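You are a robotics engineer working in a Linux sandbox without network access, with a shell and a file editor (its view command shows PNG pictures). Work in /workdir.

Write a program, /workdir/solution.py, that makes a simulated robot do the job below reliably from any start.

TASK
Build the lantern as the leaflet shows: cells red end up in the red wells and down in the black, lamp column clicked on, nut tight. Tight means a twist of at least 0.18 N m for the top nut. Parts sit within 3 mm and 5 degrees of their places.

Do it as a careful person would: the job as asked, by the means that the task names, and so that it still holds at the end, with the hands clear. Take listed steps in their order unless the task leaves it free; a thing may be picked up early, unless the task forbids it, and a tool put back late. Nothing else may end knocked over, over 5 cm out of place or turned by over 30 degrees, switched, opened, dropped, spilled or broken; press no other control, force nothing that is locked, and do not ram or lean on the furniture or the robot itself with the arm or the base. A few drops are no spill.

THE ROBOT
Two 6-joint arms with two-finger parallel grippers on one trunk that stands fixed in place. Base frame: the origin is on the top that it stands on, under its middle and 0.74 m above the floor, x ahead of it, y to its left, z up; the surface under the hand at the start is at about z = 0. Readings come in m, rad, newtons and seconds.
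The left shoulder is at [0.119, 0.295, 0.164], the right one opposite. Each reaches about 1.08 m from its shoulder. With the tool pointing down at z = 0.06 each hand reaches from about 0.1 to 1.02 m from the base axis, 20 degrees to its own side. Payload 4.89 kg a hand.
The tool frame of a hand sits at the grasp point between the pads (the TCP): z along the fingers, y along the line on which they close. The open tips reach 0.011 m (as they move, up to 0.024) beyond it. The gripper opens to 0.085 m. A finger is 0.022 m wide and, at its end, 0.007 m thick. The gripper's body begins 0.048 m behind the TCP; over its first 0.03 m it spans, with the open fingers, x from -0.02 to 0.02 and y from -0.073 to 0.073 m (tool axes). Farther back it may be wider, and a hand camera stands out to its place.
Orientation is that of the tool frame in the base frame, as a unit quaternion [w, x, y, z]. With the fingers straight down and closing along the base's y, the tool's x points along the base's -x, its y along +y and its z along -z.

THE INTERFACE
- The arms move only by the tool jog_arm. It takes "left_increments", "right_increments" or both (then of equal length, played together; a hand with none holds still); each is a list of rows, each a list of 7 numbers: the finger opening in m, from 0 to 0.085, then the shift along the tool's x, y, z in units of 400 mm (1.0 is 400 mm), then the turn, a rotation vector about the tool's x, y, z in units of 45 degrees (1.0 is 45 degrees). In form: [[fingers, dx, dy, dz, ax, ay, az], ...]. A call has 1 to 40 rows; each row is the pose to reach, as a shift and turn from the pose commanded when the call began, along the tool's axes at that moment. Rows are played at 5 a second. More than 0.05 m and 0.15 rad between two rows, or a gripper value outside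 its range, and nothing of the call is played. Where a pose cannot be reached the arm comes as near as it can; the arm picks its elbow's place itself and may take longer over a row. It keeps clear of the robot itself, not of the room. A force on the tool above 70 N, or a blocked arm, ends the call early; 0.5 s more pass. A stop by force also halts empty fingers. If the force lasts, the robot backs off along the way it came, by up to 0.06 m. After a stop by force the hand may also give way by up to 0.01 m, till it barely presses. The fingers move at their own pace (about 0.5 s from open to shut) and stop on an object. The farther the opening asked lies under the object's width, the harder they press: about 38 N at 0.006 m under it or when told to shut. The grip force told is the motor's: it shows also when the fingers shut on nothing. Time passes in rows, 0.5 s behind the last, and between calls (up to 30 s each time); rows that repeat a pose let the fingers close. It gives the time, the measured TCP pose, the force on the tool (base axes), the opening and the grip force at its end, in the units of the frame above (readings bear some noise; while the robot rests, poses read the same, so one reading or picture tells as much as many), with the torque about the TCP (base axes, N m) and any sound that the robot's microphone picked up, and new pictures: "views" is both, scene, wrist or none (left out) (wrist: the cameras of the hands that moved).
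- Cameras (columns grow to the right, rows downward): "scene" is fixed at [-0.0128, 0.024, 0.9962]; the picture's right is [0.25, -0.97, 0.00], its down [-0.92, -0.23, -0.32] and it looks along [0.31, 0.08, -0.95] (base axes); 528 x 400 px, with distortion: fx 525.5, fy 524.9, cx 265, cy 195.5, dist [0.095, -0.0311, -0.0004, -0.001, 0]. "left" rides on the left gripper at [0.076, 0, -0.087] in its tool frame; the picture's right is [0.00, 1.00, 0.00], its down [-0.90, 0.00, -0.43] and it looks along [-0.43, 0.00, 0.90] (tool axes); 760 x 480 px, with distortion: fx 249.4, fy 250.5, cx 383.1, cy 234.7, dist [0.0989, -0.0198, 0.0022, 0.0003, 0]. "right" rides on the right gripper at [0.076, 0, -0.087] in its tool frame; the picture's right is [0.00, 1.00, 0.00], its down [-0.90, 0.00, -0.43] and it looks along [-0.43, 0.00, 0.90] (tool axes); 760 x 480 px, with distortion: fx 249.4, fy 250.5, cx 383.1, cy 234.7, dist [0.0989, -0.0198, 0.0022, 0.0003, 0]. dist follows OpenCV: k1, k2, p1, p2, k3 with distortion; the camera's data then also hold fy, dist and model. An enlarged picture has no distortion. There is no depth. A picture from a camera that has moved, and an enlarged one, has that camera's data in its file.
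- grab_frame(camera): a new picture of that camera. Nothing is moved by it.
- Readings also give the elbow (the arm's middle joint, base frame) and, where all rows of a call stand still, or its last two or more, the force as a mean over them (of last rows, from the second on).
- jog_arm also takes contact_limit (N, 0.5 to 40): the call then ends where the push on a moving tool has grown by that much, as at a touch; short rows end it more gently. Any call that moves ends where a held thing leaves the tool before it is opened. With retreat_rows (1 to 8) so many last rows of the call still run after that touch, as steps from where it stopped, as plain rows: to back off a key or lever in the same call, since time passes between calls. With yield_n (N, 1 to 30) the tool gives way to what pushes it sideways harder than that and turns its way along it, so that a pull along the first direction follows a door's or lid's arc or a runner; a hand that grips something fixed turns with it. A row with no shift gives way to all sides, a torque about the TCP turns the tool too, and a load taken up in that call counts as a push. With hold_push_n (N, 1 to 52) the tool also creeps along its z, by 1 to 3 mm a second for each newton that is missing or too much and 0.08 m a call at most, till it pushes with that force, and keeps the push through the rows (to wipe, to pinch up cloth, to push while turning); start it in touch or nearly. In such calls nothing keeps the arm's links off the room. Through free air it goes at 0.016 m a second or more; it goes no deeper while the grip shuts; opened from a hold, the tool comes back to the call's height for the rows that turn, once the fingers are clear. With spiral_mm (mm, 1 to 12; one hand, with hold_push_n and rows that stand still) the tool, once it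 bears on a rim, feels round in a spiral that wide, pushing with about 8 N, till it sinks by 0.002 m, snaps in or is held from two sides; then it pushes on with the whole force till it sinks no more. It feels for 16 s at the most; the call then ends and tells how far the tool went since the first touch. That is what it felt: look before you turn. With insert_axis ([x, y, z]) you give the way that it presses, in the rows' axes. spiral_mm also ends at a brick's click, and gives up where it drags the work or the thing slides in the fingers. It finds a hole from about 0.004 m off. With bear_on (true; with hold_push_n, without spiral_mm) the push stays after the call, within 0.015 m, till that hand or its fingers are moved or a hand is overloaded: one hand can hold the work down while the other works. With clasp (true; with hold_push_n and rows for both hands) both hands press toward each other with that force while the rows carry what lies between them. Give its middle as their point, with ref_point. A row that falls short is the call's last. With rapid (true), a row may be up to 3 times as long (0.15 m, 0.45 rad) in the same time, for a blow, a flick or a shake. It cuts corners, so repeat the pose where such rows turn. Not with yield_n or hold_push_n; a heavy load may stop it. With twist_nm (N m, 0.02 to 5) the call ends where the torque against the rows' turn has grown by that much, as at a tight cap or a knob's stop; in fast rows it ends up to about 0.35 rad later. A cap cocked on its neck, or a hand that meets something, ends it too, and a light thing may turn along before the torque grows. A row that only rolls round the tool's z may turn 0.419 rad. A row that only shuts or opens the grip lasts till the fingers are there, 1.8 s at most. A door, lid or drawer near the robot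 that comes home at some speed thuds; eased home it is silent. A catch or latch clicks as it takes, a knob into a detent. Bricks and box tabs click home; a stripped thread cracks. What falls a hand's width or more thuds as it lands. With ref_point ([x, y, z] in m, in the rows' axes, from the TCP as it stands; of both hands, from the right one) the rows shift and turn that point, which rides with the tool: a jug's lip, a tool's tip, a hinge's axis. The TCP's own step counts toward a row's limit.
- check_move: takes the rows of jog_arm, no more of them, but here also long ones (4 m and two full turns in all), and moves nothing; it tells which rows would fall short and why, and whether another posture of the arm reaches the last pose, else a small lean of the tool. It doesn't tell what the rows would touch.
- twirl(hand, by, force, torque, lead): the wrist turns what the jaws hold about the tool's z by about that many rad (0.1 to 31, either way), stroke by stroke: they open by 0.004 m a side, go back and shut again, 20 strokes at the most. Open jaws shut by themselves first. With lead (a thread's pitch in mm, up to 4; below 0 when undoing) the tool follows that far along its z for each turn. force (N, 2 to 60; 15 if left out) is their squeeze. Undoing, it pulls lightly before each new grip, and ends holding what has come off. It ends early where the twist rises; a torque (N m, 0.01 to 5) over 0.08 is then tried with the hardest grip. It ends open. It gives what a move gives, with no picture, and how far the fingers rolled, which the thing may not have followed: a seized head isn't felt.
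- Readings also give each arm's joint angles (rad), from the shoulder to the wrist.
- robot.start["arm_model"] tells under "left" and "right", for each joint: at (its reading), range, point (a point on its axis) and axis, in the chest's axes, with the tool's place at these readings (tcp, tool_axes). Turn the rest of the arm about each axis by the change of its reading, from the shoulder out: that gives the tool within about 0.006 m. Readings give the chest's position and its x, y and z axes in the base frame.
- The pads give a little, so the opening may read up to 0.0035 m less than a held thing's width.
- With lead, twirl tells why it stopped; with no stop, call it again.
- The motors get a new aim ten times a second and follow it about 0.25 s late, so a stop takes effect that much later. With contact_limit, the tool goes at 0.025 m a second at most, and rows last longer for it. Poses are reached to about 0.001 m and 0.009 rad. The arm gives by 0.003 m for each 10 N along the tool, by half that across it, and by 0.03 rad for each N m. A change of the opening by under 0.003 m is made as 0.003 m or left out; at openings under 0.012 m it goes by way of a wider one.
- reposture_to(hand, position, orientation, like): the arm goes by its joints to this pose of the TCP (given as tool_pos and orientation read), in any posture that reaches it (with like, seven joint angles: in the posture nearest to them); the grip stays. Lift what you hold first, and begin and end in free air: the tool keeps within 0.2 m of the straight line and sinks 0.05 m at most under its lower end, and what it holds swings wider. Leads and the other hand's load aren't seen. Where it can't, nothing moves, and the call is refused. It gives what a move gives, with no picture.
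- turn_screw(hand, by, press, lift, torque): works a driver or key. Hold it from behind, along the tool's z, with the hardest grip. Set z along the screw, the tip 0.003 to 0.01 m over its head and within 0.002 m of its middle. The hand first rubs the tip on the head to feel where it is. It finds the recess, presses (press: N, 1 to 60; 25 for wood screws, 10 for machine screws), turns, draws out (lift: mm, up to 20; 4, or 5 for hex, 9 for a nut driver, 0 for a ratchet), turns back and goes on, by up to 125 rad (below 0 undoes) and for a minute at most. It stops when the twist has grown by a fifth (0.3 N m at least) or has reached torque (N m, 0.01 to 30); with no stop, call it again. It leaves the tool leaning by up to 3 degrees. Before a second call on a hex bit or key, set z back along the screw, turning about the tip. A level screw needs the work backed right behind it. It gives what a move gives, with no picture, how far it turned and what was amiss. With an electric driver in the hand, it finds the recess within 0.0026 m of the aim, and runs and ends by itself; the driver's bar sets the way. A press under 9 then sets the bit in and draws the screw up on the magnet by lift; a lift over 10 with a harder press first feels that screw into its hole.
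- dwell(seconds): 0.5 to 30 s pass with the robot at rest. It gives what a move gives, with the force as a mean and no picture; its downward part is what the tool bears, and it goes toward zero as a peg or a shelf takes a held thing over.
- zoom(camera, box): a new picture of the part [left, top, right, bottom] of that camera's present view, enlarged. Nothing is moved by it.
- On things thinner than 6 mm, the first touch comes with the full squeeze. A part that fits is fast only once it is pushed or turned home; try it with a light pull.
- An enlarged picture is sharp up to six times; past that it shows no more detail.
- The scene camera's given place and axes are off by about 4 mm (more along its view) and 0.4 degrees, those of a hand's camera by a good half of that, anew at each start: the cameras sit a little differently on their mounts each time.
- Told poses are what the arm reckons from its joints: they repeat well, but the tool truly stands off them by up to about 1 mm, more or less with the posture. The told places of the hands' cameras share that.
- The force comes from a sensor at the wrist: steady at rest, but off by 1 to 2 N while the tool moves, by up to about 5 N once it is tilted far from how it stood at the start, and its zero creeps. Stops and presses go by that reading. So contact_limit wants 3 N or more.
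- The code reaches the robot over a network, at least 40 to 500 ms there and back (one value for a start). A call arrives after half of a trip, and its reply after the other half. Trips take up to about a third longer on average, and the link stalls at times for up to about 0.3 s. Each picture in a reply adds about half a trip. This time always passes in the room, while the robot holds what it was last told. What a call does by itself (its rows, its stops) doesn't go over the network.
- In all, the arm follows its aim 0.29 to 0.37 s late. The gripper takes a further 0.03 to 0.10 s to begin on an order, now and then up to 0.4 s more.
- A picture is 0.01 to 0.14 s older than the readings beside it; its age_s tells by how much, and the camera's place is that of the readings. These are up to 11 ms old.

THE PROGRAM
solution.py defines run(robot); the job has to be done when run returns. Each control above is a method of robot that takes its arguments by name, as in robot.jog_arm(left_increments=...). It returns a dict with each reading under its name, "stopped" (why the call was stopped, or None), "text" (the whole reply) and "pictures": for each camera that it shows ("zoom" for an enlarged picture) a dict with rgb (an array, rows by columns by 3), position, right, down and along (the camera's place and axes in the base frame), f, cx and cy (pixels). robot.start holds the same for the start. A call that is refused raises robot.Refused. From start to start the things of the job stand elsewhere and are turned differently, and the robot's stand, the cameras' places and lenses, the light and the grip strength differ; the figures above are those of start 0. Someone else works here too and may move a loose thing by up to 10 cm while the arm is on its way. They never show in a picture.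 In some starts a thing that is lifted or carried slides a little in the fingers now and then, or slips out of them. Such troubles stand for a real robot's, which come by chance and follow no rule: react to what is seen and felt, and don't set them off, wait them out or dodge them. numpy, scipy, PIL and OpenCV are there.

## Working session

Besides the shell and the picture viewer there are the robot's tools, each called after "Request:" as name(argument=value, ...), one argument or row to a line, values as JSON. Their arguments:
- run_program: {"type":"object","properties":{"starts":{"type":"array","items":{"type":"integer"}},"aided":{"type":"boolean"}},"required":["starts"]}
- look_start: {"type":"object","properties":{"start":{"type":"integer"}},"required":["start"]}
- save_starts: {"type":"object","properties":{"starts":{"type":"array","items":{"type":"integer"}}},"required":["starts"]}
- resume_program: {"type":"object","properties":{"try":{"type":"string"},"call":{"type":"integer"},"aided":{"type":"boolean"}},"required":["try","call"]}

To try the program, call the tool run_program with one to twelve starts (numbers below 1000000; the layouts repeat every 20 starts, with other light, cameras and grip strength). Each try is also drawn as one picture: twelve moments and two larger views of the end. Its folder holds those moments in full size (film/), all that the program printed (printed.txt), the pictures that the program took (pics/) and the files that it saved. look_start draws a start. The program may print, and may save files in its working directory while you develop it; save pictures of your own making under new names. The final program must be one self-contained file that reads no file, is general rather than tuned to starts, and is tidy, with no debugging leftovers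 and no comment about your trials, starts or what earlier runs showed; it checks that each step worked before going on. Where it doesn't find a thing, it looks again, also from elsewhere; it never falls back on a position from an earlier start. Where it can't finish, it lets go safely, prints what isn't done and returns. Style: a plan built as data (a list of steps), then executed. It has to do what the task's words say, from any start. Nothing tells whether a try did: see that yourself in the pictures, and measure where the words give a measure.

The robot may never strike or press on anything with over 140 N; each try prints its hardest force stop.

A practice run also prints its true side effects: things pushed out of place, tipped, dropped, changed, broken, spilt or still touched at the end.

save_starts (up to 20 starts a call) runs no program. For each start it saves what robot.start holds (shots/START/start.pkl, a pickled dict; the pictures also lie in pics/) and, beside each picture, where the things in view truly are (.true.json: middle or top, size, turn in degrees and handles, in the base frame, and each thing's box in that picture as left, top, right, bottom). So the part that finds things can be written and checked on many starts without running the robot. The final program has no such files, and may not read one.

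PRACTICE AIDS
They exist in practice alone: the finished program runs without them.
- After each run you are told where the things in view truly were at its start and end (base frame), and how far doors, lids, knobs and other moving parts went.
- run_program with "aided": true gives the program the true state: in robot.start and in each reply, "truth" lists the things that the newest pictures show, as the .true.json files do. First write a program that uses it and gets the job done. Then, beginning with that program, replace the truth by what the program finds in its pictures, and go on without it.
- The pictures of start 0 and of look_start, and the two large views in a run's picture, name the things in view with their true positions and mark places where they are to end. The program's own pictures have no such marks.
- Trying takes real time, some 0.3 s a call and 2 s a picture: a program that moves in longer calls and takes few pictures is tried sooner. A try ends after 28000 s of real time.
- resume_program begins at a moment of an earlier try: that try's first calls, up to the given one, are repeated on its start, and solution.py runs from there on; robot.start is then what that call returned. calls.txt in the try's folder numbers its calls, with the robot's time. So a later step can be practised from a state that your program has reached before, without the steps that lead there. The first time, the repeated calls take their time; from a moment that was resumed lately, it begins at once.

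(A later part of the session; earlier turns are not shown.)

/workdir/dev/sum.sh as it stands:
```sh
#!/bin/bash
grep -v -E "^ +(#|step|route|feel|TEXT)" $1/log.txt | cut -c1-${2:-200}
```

Request:
run_program(
  starts=[1,2,3,4],
  aided=true,
)

```text
start 1: the program ran to its end; ended at 296 s after 107 calls; force stops 0; side effects: none; picture: runs/021_start1/film.png
truly, at the start (base frame, m): lantern base middle [0.31, -0.072, 0.091], turned 55.0 degrees; lantern cell middle [0.212, 0.181, 0.031], turned 179.0 degrees; lantern cell middle [0.21, 0.121, 0.031], turned 179.0 degrees; lantern cell middle [0.272, 0.18, 0.031], turned 179.0 degrees; lantern cell middle [0.27, 0.12, 0.031], turned 179.0 degrees; cell cover middle [0.237, -0.242, 0.032], turned 180.0 degrees; reflector cone middle [0.239, 0.066, 0.014], turned 179.0 degrees; lantern globe middle [0.235, -0.365, 0.044], turned 180.0 degrees; lantern hood middle [0.361, -0.28, 0.022], turned 180.0 degrees; lamp column middle [0.332, 0.179, 0.026], turned 179.0 degrees; top nut middle [0.33, 0.079, 0.014], turned 179.0 degrees; lantern leaflet middle [0.567, -0.165, 0.133], turned -94.0 degrees; blue shorts middle [0.371, 0.441, 0.034], its own corners (two of the hem, then the upper outer ends) [[0.381, 0.487, 0.001], [0.252, 0.478, 0.001], [0.253, 0.373, 0.005], [0.401, 0.348, 0.002]], the middle of its top edge [0.295, 0.421, 0.001], 18% lying open; globe tray middle [0.295, -0.3, 0.007], turned -90.0 degrees
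truly, at the end (base frame, m): lantern base middle [0.31, -0.072, 0.091], turned 55.0 degrees; lantern cell middle [0.212, 0.181, 0.031], turned 179.0 degrees; lantern cell middle [0.21, 0.121, 0.031], turned 179.0 degrees; lantern cell middle [0.272, 0.18, 0.031], turned 179.0 degrees; lantern cell middle [0.27, 0.12, 0.031], turned 179.0 degrees; cell cover middle [0.237, -0.242, 0.032], turned 180.0 degrees; reflector cone middle [0.239, 0.066, 0.014], turned 179.0 degrees; lantern globe middle [0.235, -0.365, 0.044], turned 180.0 degrees; lantern hood middle [0.361, -0.28, 0.022], turned 180.0 degrees; lamp column middle [0.332, 0.179, 0.026], turned 179.0 degrees; top nut middle [0.33, 0.079, 0.014], turned 179.0 degrees; cell tray middle [0.271, 0.125, 0.007], turned -91.0 degrees; globe tray middle [0.295, -0.3, 0.007], turned -90.0 degrees; lantern leaflet middle [0.567, -0.165, 0.133], turned -94.0 degrees
calibrate the left camera: the left camera's views of the base do not agree
calibrate the left camera: the left camera's views of the base do not agree
calibrate the left camera: the left camera's views of the base do not agree
calibrate the left camera: the left camera's views of the base do not agree
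calibrate the left camera: the left camera's views of the base do not agree
Not done: calibrate the left camera; calibrate the right camera; cell into the first red well, red end up; cell into the second red well, red end up; cell into the first black well, red end down; cell into the second black well, red end down; cover over the cells; lamp column clicked on; reflector on the column; globe on the cover; hood on the globe; nut run down the thread; nut tight; hands clear

start 2: the program ran to its end; ended at 748 s after 497 calls; force stops 0; side effects: none; picture: runs/021_start2/film.png
truly, at the start (base frame, m): lantern base middle [0.263, -0.005, 0.091], turned -160.0 degrees; lantern cell middle [0.16, 0.235, 0.031], turned 180.0 degrees; lantern cell middle [0.16, 0.175, 0.031], turned 180.0 degrees; lantern cell middle [0.22, 0.235, 0.031], turned 180.0 degrees; lantern cell middle [0.22, 0.175, 0.031], turned 180.0 degrees; cell cover middle [0.187, -0.192, 0.032], turned -180.0 degrees; reflector cone middle [0.19, 0.12, 0.014], turned 180.0 degrees; lantern globe middle [0.186, -0.315, 0.044], turned -180.0 degrees; lantern hood middle [0.311, -0.229, 0.022], turned -180.0 degrees; lamp column middle [0.28, 0.235, 0.026], turned 180.0 degrees; top nut middle [0.28, 0.135, 0.014], turned 180.0 degrees; lantern leaflet middle [0.514, -0.01, 0.133], turned -85.0 degrees; blue shorts middle [0.321, 0.491, 0.034], its own corners (two of the hem, then the upper outer ends) [[0.331, 0.537, 0.001], [0.202, 0.528, 0.001], [0.203, 0.423, 0.005], [0.351, 0.398, 0.002]], the middle of its top edge [0.245, 0.471, 0.001], 18% lying open
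truly, at the end (base frame, m): lantern base middle [0.261, -0.004, 0.091], turned -160.0 degrees; cell cover middle [0.261, -0.004, 0.06], turned -106.0 degrees; reflector cone middle [0.261, -0.003, 0.134], turned 165.0 degrees; lantern globe middle [0.26, -0.005, 0.106], turned -180.0 degrees; lantern hood middle [0.311, -0.229, 0.022], turned -180.0 degrees; lamp column middle [0.261, -0.004, 0.106], turned 180.0 degrees; top nut middle [0.28, 0.135, 0.014], turned 180.0 degrees
cell into the first red well, red end up: the cell is not where it was
cell into the second black well, red end down: the cell slipped out of the left hand
hood on the globe: no hood is in sight and in reach
hood on the globe: the base is not in sight
hood on the globe: the base is not in sight
hood on the globe: the base is not in sight
hood on the globe: the base is not in sight
Not done: hood on the globe; nut run down the thread; nut tight; hands clear

start 3: the program ran to its end; ended at 309 s after 120 calls; force stops 0; side effects: none; picture: runs/021_start3/film.png
truly, at the start (base frame, m): lantern base middle [0.315, 0.022, 0.091], turned 73.0 degrees; lantern cell middle [0.258, 0.279, 0.031], turned -180.0 degrees; lantern cell middle [0.258, 0.219, 0.031], turned -180.0 degrees; lantern cell middle [0.318, 0.279, 0.031], turned -180.0 degrees; lantern cell middle [0.318, 0.219, 0.031], turned -180.0 degrees; cell cover middle [0.287, -0.142, 0.032], turned 180.0 degrees; reflector cone middle [0.288, 0.164, 0.014], turned -180.0 degrees; lantern globe middle [0.285, -0.265, 0.044], turned 180.0 degrees; lantern hood middle [0.411, -0.18, 0.022], turned 180.0 degrees; lamp column middle [0.378, 0.279, 0.026], turned -180.0 degrees; top nut middle [0.378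, 0.179, 0.014], turned -180.0 degrees; lantern leaflet middle [0.631, 0.078, 0.133], turned -102.0 degrees; blue shorts middle [0.421, 0.541, 0.034], its own corners (two of the hem, then the upper outer ends) [[0.431, 0.587, 0.001], [0.302, 0.578, 0.001], [0.303, 0.473, 0.005], [0.451, 0.448, 0.002]], the middle of its top edge [0.345, 0.521, 0.001], 18% lying open; globe tray middle [0.345, -0.2, 0.007], turned -90.0 degrees; cell tray middle [0.318, 0.224, 0.007], turned -90.0 degrees
truly, at the end (base frame, m): lantern base middle [0.315, 0.022, 0.091], turned 73.0 degrees; lantern cell middle [0.258, 0.279, 0.031], turned -180.0 degrees; lantern cell middle [0.258, 0.219, 0.031], turned -180.0 degrees; lantern cell middle [0.318, 0.279, 0.031], turned -180.0 degrees; lantern cell middle [0.318, 0.219, 0.031], turned -180.0 degrees; cell cover middle [0.287, -0.142, 0.032], turned 180.0 degrees; reflector cone middle [0.288, 0.164, 0.014], turned -180.0 degrees; lantern globe middle [0.285, -0.265, 0.044], turned 180.0 degrees; lantern hood middle [0.411, -0.18, 0.022], turned 180.0 degrees; lamp column middle [0.378, 0.279, 0.026], turned -180.0 degrees; top nut middle [0.378, 0.179, 0.014], turned -180.0 degrees; cell tray middle [0.318, 0.224, 0.007], turned -90.0 degrees; globe tray middle [0.345, -0.2, 0.007], turned -90.0 degrees
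calibrate the right camera: the right camera's views of the base do not agree
calibrate the right camera: the right camera's views of the base do not agree
calibrate the right camera: the right camera's views of the base do not agree
calibrate the right camera: the right camera's views of the base do not agree
calibrate the right camera: the right camera's views of the base do not agree
Not done: calibrate the right camera; cell into the first red well, red end up; cell into the second red well, red end up; cell into the first black well, red end down; cell into the second black well, red end down; cover over the cells; lamp column clicked on; reflector on the column; globe on the cover; hood on the globe; nut run down the thread; nut tight; hands clear

start 4: the program ran to its end; ended at 710 s after 475 calls; force stops 0; side effects: none; picture: runs/021_start4/film.png
truly, at the start (base frame, m): lantern base middle [0.217, -0.054, 0.091], turned -17.0 degrees; lantern cell middle [0.21, 0.185, 0.031], turned 180.0 degrees; lantern cell middle [0.21, 0.125, 0.031], turned 180.0 degrees; lantern cell middle [0.27, 0.185, 0.031], turned 180.0 degrees; lantern cell middle [0.27, 0.125, 0.031], turned 180.0 degrees; cell cover middle [0.237, -0.242, 0.032], turned 180.0 degrees; reflector cone middle [0.24, 0.07, 0.014], turned 180.0 degrees; lantern globe middle [0.235, -0.365, 0.044], turned 180.0 degrees; lantern hood middle [0.361, -0.28, 0.022], turned 180.0 degrees; lamp column middle [0.33, 0.185, 0.026], turned 180.0 degrees; top nut middle [0.33, 0.085, 0.014], turned 180.0 degrees; lantern leaflet middle [0.579, -0.126, 0.133], turned -92.0 degrees; blue shorts middle [0.371, 0.441, 0.034], its own corners (two of the hem, then the upper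 outer ends) [[0.381, 0.487, 0.001], [0.252, 0.478, 0.001], [0.253, 0.373, 0.005], [0.401, 0.348, 0.002]], the middle of its top edge [0.295, 0.421, 0.001], 18% lying open; cell tray middle [0.27, 0.13, 0.007], turned -90.0 degrees
truly, at the end (base frame, m): lantern base middle [0.216, -0.054, 0.091], turned -18.0 degrees; cell cover middle [0.216, -0.053, 0.06], turned -164.0 degrees; reflector cone middle [0.216, -0.054, 0.134], turned -180.0 degrees; lantern globe middle [0.216, -0.054, 0.106], turned 180.0 degrees; lantern hood middle [0.361, -0.28, 0.022], turned 180.0 degrees; lamp column middle [0.216, -0.053, 0.106], turned 165.0 degrees; top nut middle [0.33, 0.085, 0.014], turned 180.0 degrees
hood on the globe: no hood is in sight and in reach
hood on the globe: the base is not in sight
hood on the globe: the base is not in sight
hood on the globe: the base is not in sight
hood on the globe: the base is not in sight
Not done: hood on the globe; nut run down the thread; nut tight; hands clear
```

```bash
cd /workdir; ls runs | tail -4; for r in runs/02[1-4]*; do echo == $r; grep -E "PRINT|press_home|!!|Error|heard" $r/log.txt | sed 's/.*{.heard/heard/' | cut -c1-150; grep TRUTH $r/log.txt | tail -1 | sed 's/\[ *[0-9.]* *[-0-9.]*\]\[/[/g'; done
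```

```text
021_start1
021_start2
021_start3
021_start4
== runs/021_start1
  !! calibrate the left camera's views of the base do not agree
PRINT calibrate the left camera: the left camera's views of the base do not agree
  !! calibrate the left camera's views of the base do not agree
PRINT calibrate the left camera: the left camera's views of the base do not agree
  !! calibrate the left camera's views of the base do not agree
PRINT calibrate the left camera: the left camera's views of the base do not agree
  !! calibrate the left camera's views of the base do not agree
PRINT calibrate the left camera: the left camera's views of the base do not agree
  !! calibrate the left camera's views of the base do not agree
PRINT calibrate the left camera: the left camera's views of the base do not agree
PRINT Not done: calibrate the left camera; calibrate the right camera; cell into the first red well, red end up; cell into the second red well, red en
   TRUTH n base[  0. 181.]t0y55.0
== runs/021_start2
      !! check_place the cell is not where it was
    !! pick the cell is not where it was
  !! fetch the cell is not where it was
PRINT cell into the first red well, red end up: the cell is not where it was
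press_home left cell foot 11.2 cpu0.0
press_home left cell foot 11.3 cpu0.0
press_home left cell foot 11.4 cpu0.0
    !! turn_over the cell slipped out of the left hand
  !! fetch the cell slipped out of the left hand
PRINT cell into the second black well, red end down: the cell slipped out of the left hand
press_home right cell foot 12.3 cpu0.0
press_home left cover foot 33.7 cpu0.0
      #371 t618 jog_arm r x1  p[251.2  -6.3 131.5] F[-1.3 -4.9 16.3] T[  6. -18.   2.] gap21.9/44.4  {'head pan, tilt': [-0.017, 1.141], 'heard': 'sna
press_home right lamp column foot 85.8 cpu0.0
press_home right reflector foot 126.0 cpu0.0
press_home left globe foot 68.0 cpu0.0
  !! survey the base is not in sight
  !! fetch no hood is in sight and in reach
PRINT hood on the globe: no hood is in sight and in reach
    !! survey the base is not in sight
  !! start_over the base is not in sight
PRINT hood on the globe: the base is not in sight
    !! survey the base is not in sight
  !! start_over the base is not in sight
PRINT hood on the globe: the base is not in sight
    !! survey the base is not in sight
  !! start_over the base is not in sight
PRINT hood on the globe: the base is not in sight
    !! survey the base is not in sight
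  !! start_over the base is not in sight
PRINT hood on the globe: the base is not in sight
PRINT Not done: hood on the globe; nut run down the thread; nut tight; hands clear
   TRUTH n base[  0. 181.]t0y-160.0 | n cell[12. 62.]t180y-56.0 | n cell[12. 62.]t0y154.0 | n cell[11. 64.]t175y123.0 | n cell[12. 62.]t0y-20.0 |  cover[34. 86.]t0y-106.0 | r cone[126. 142.]t0y165.0 |  globe[ 68. 143.]t0y-180.0 | column[ 86. 126.]t0y180.0
== runs/021_start3
  !! calibrate the right camera's views of the base do not agree
PRINT calibrate the right camera: the right camera's views of the base do not agree
  !! calibrate the right camera's views of the base do not agree
PRINT calibrate the right camera: the right camera's views of the base do not agree
  !! calibrate the right camera's views of the base do not agree
PRINT calibrate the right camera: the right camera's views of the base do not agree
  !! calibrate the right camera's views of the base do not agree
PRINT calibrate the right camera: the right camera's views of the base do not agree
  !! calibrate the right camera's views of the base do not agree
PRINT calibrate the right camera: the right camera's views of the base do not agree
PRINT Not done: calibrate the right camera; cell into the first red well, red end up; cell into the second red well, red end up; cell into the first b
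   TRUTH n base[  0. 181.]t0y73.0
== runs/021_start4
press_home right cell foot 11.2 cpu0.0
press_home left cell foot 11.3 cpu0.0
press_home right cell foot 11.5 cpu0.0
press_home right cell foot 11.1 cpu0.0
press_home left cover foot 33.9 cpu0.0
heard': 'snap'}
press_home right lamp column foot 84.9 cpu0.0
press_home right reflector foot 125.5 cpu0.0
press_home left globe foot 67.8 cpu0.0
  !! survey the base is not in sight
  !! fetch no hood is in sight and in reach
PRINT hood on the globe: no hood is in sight and in reach
    !! survey the base is not in sight
  !! start_over the base is not in sight
PRINT hood on the globe: the base is not in sight
    !! survey the base is not in sight
  !! start_over the base is not in sight
PRINT hood on the globe: the base is not in sight
    !! survey the base is not in sight
  !! start_over the base is not in sight
PRINT hood on the globe: the base is not in sight
    !! survey the base is not in sight
  !! start_over the base is not in sight
PRINT hood on the globe: the base is not in sight
PRINT Not done: hood on the globe; nut run down the thread; nut tight; hands clear
   TRUTH n base[  0. 181.]t0y-18.0 | n cell[12. 62.]t179y162.0 | n cell[12. 62.]t1y-163.0 | n cell[12. 64.]t177y-3.0 | n cell[12. 62.]t0y154.0 |  cover[34. 86.]t0y-164.0 | r cone[126. 142.]t0y-180.0 |  globe[ 68. 143.]t0y180.0 | column[ 86. 126.]t0y165.0
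```

```bash
cd /workdir
dev/sum.sh runs/021_start2 170 | awk '/STATE.*first red/,/STATE.*cover over/' | grep -v -E "check_base|sink|let_go" | sed 's/cpu.*//' | head -90
```

```text
STATE 41 cell into the first red well, red end up
fetch cell 0
  pick right cell -91.18
   pic#44 share 0.10
      !! check_place the cell is not where it was
    !! pick the cell is not where it was
  !! fetch the cell is not where it was
PRINT cell into the first red well, red end up: the cell is not where it was
start_over
  survey base [262.  -7.  -0.] | cover [ 186. -190.    6.] | hood [ 310. -228.    6.] | globe [ 184. -313.    6.] | cell [172. 200.   6.] | cell [219. 173.   6.] | cell [
fetch cell 0
  pick left cell -115.18
    check_place left cell 0.015 pic#58 share 0.92 [219.27 175.26   6.21] tilt[-0.  0.] 
    check_place left cell 0.004 pic#61 share 0.88 [218.82 175.66   6.74] tilt[-0.01  0.  ] 
set_in left 0 -115.18
  check_load left pic#69 share 0.84 off[-0.56  0.81 -0.71] rot[-0.18 -0.67 -0.05] 
  check_load left pic#73 share 0.77 off[-0.16  0.72 -0.67] rot[-0.25 -0.64 -0.05] 
  check_load left pic#76 share 0.76 off[-0.62  1.02 -0.28] rot[-0.39 -0.69 -0.05] 
press_home left cell foot 11.2 
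   TRUTH n base[263.  -4.][  0. 181.]t0y-160.0 | n cell[275.  22.][12. 62.]t0y-20.0
STATE 112 cell into the second red well, red end up
fetch cell 180
  pick left cell 64.873
    check_place left cell 0.015 pic#116 share 0.90 [172.09 201.81   6.2 ] tilt[-0. -0.] 
    check_place left cell 0.004 pic#119 share 0.83 [171.95 201.77   6.62] tilt[-0. -0.] 
set_in left 180 64.873
  check_load left pic#125 share 0.80 off[0.51 0.94 0.67] rot[-0.94  0.04 -0.01] 
  check_load left pic#129 share 0.65 off[0.74 0.82 0.5 ] rot[-0.97  0.01 -0.01] 
  check_load left pic#132 share 0.64 off[0.28 0.7  0.73] rot[-1.07  0.05 -0.01] 
press_home left cell foot 11.3 
   TRUTH n base[262.  -5.][  0. 181.]t0y-160.0 | n cell[250. -31.][12. 62.]t0y154.0 | n cell[275.  21.][12. 62.]t0y-20.0
survey base [262.  -7.  -0.] | cover [ 186. -190.    6.] | hood [ 310. -228.    6.] | globe [ 184. -313.    6.] | cell [220. 234.   6.] | cell [159. 234.   6.] | nut [281
STATE 170 cell into the first black well, red end down
fetch cell 90
  pick right cell 90.0
    check_place right cell 0.015 pic#173 share 0.88 [159.92 235.67   6.35] tilt[-0.  0.] 
    check_place right cell 0.004 pic#176 share 0.79 [159.86 235.88   6.49] tilt[-0.  0.] 
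  turn_over right left
    meeting right left [182.36 170.81 166.43][ 0.39  0.78 -0.49] [223.44 225.41 157.93][-0.7  -0.65 -0.28] 
    check_load right pic#182 share 0.66 off[ 0.28 -0.73 -0.14] rot[ 0.83 -0.06 -0.17] 
set_in left 90 -24.98
  check_load left pic#192 share 0.82 off[ 2.01  1.23 -0.78] rot[-0.17  1.67  0.29] 
  check_load left pic#196 share 0.80 off[ 1.74  1.07 -0.84] rot[-0.36  1.62  0.29] 
  check_load left pic#199 share 0.73 off[ 1.82  1.2  -0.65] rot[-0.51  1.59  0.29] 
press_home left cell foot 11.4 
   TRUTH n base[261.  -4.][  0. 181.]t0y-160.0 | n cell[235.   8.][12. 62.]t180y-56.0 | n cell[249. -30.][12. 62.]t0y154.0 | n cell[273.  22.][12. 62.]t0y-20.0
STATE 227 cell into the second black well, red end down
fetch cell 270
  pick left cell -90.0
    check_place left cell 0.015 pic#230 share 0.94 [219.07 235.25   6.37] tilt[-0. -0.] 
    check_place left cell 0.004 pic#233 share 0.77 [218.85 235.6    6.53] tilt[-0. -0.] 
  turn_over left right
    meeting left right [222.42 158.12 156.31][-0.59 -0.77 -0.24] [178.63 107.6  168.28][ 0.5   0.66 -0.56] 
    !! turn_over the cell slipped out of the left hand
  !! fetch the cell slipped out of the left hand
PRINT cell into the second black well, red end down: the cell slipped out of the left hand
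start_over
  survey base [259.  -7.  -0.] | cover [ 186. -190.    6.] | hood [ 310. -228.    6.] | globe [ 184. -313.    6.] | cell [208. 215.   6.] | nut [280. 138.   6.] | reflect
fetch cell 270
  pick left cell -90.0
    check_place left cell 0.015 pic#250 share 0.96 [207.78 216.7    6.22] tilt[-0. -0.] 
    check_place left cell 0.004 pic#253 share 0.84 [207.19 217.15   6.68] tilt[-0.01 -0.  ] 
  turn_over left right
    meeting left right [223.12 140.18 157.22][-0.6  -0.76 -0.24] [178.63  89.49 168.28][ 0.5   0.66 -0.56] 
    check_load left pic#260 share 0.67 off[1.1  0.95 0.64] rot[-0.81 -0.17 -0.05] 
set_in right 270 155.031
  check_load right pic#269 share 0.83 off[ 1.74 -1.15 -0.72] rot[0.27 1.97 0.14] 
  check_load right pic#273 share 0.79 off[ 2.39 -0.74 -0.43] rot[0.54 1.88 0.13] 
  check_load right pic#276 share 0.77 off[ 1.6  -0.94 -0.61] rot[0.57 1.9  0.13] 
press_home right cell foot 12.3 
   TRUTH n base[261.  -4.][  0. 181.]t0y-160.0 | n cell[235.   8.][12. 62.]t180y-56.0 | n cell[249. -30.][12. 62.]t0y154.0 | n cell[288. -16.][11. 64.]t175y123.0 | n cell
survey base [261.  -2.   0.] | cover [ 186. -190.    6.] | hood [ 310. -228.    6.] | globe [ 184. -313.    6.] | nut [280. 138.   6.] | reflector [189. 118.   6.] | lamp
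STATE 312 cover over the cells
```

View /workdir/runs/021_start2/film.png

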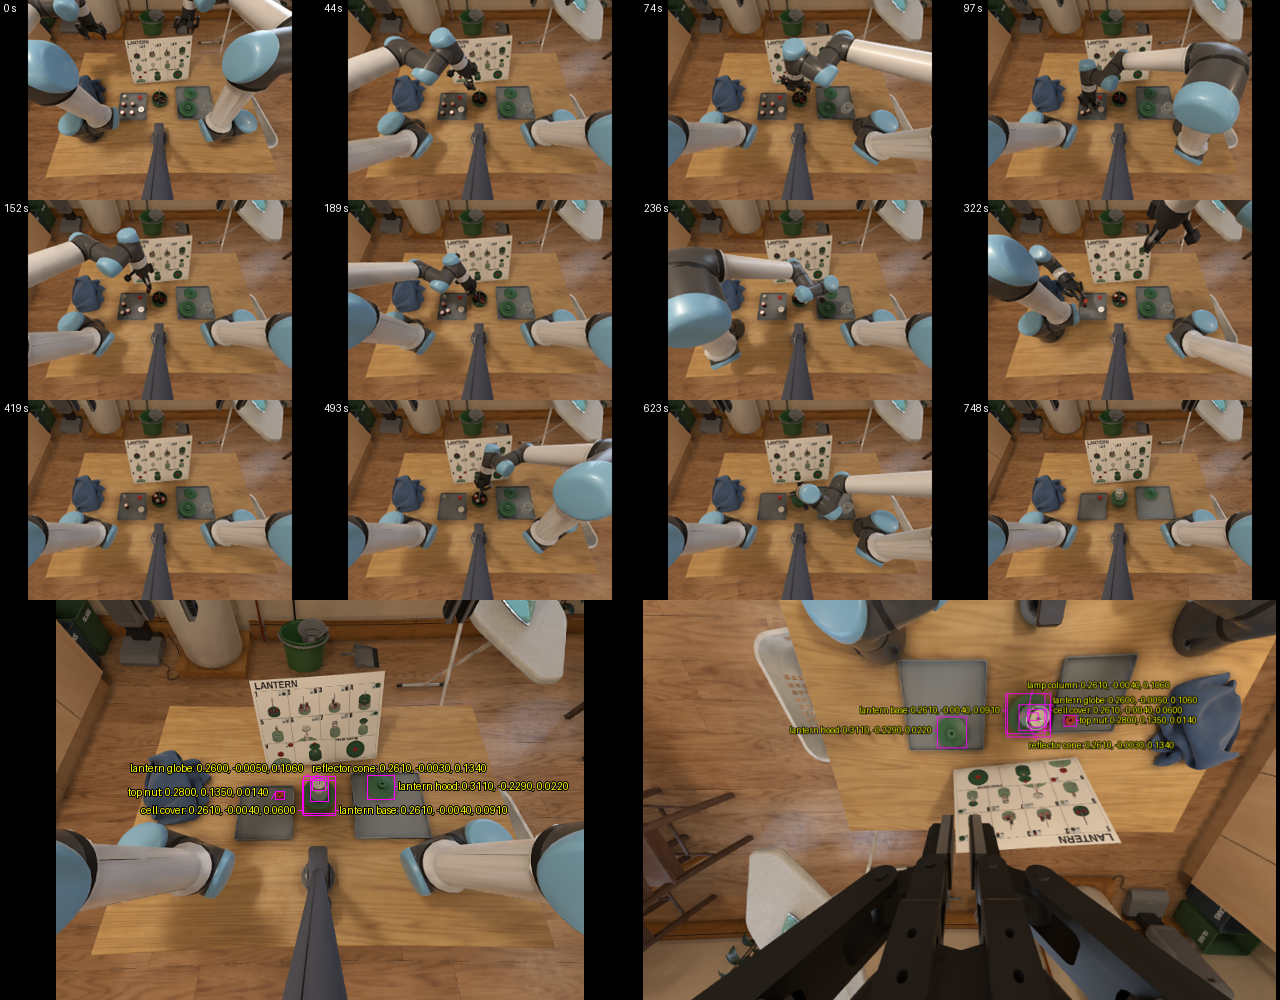

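```bash
cd /workdir && ls src dev && wc -l src/*.py && cat build.sh
```

```text
dev:
base.py
dims.py
dry.py
drypatch.py
e1.py
e2.py
e3.py
e4.py
fake.py
layouts.pkl
layouts.py
lg.sh
m1.py
m2.py
off.py
p1.py
p2.py
p3.py
raw.py
resume.sh
show.py
sum.sh
t1.py
t2.py
t3.py
t4.py
tail.py
x1.py

src:
10_geometry.py
20_space.py
30_vision.py
35_parts.py
40_arm.py
50_bench.py
60_skills.py
70_plan.py
   94 src/10_geometry.py
  143 src/20_space.py
  292 src/30_vision.py
  121 src/35_parts.py
  237 src/40_arm.py
  175 src/50_bench.py
  332 src/60_skills.py
   44 src/70_plan.py
 1438 total
#!/bin/bash
# build.sh final | dev [extra files]
cd /workdir
if [ "$1" = final ]; then cat src/*.py > solution.py; else shift; cat src/*.py "$@" dev/tail.py > solution.py; fi
python3 -m py_compile solution.py && wc -l solution.py
```

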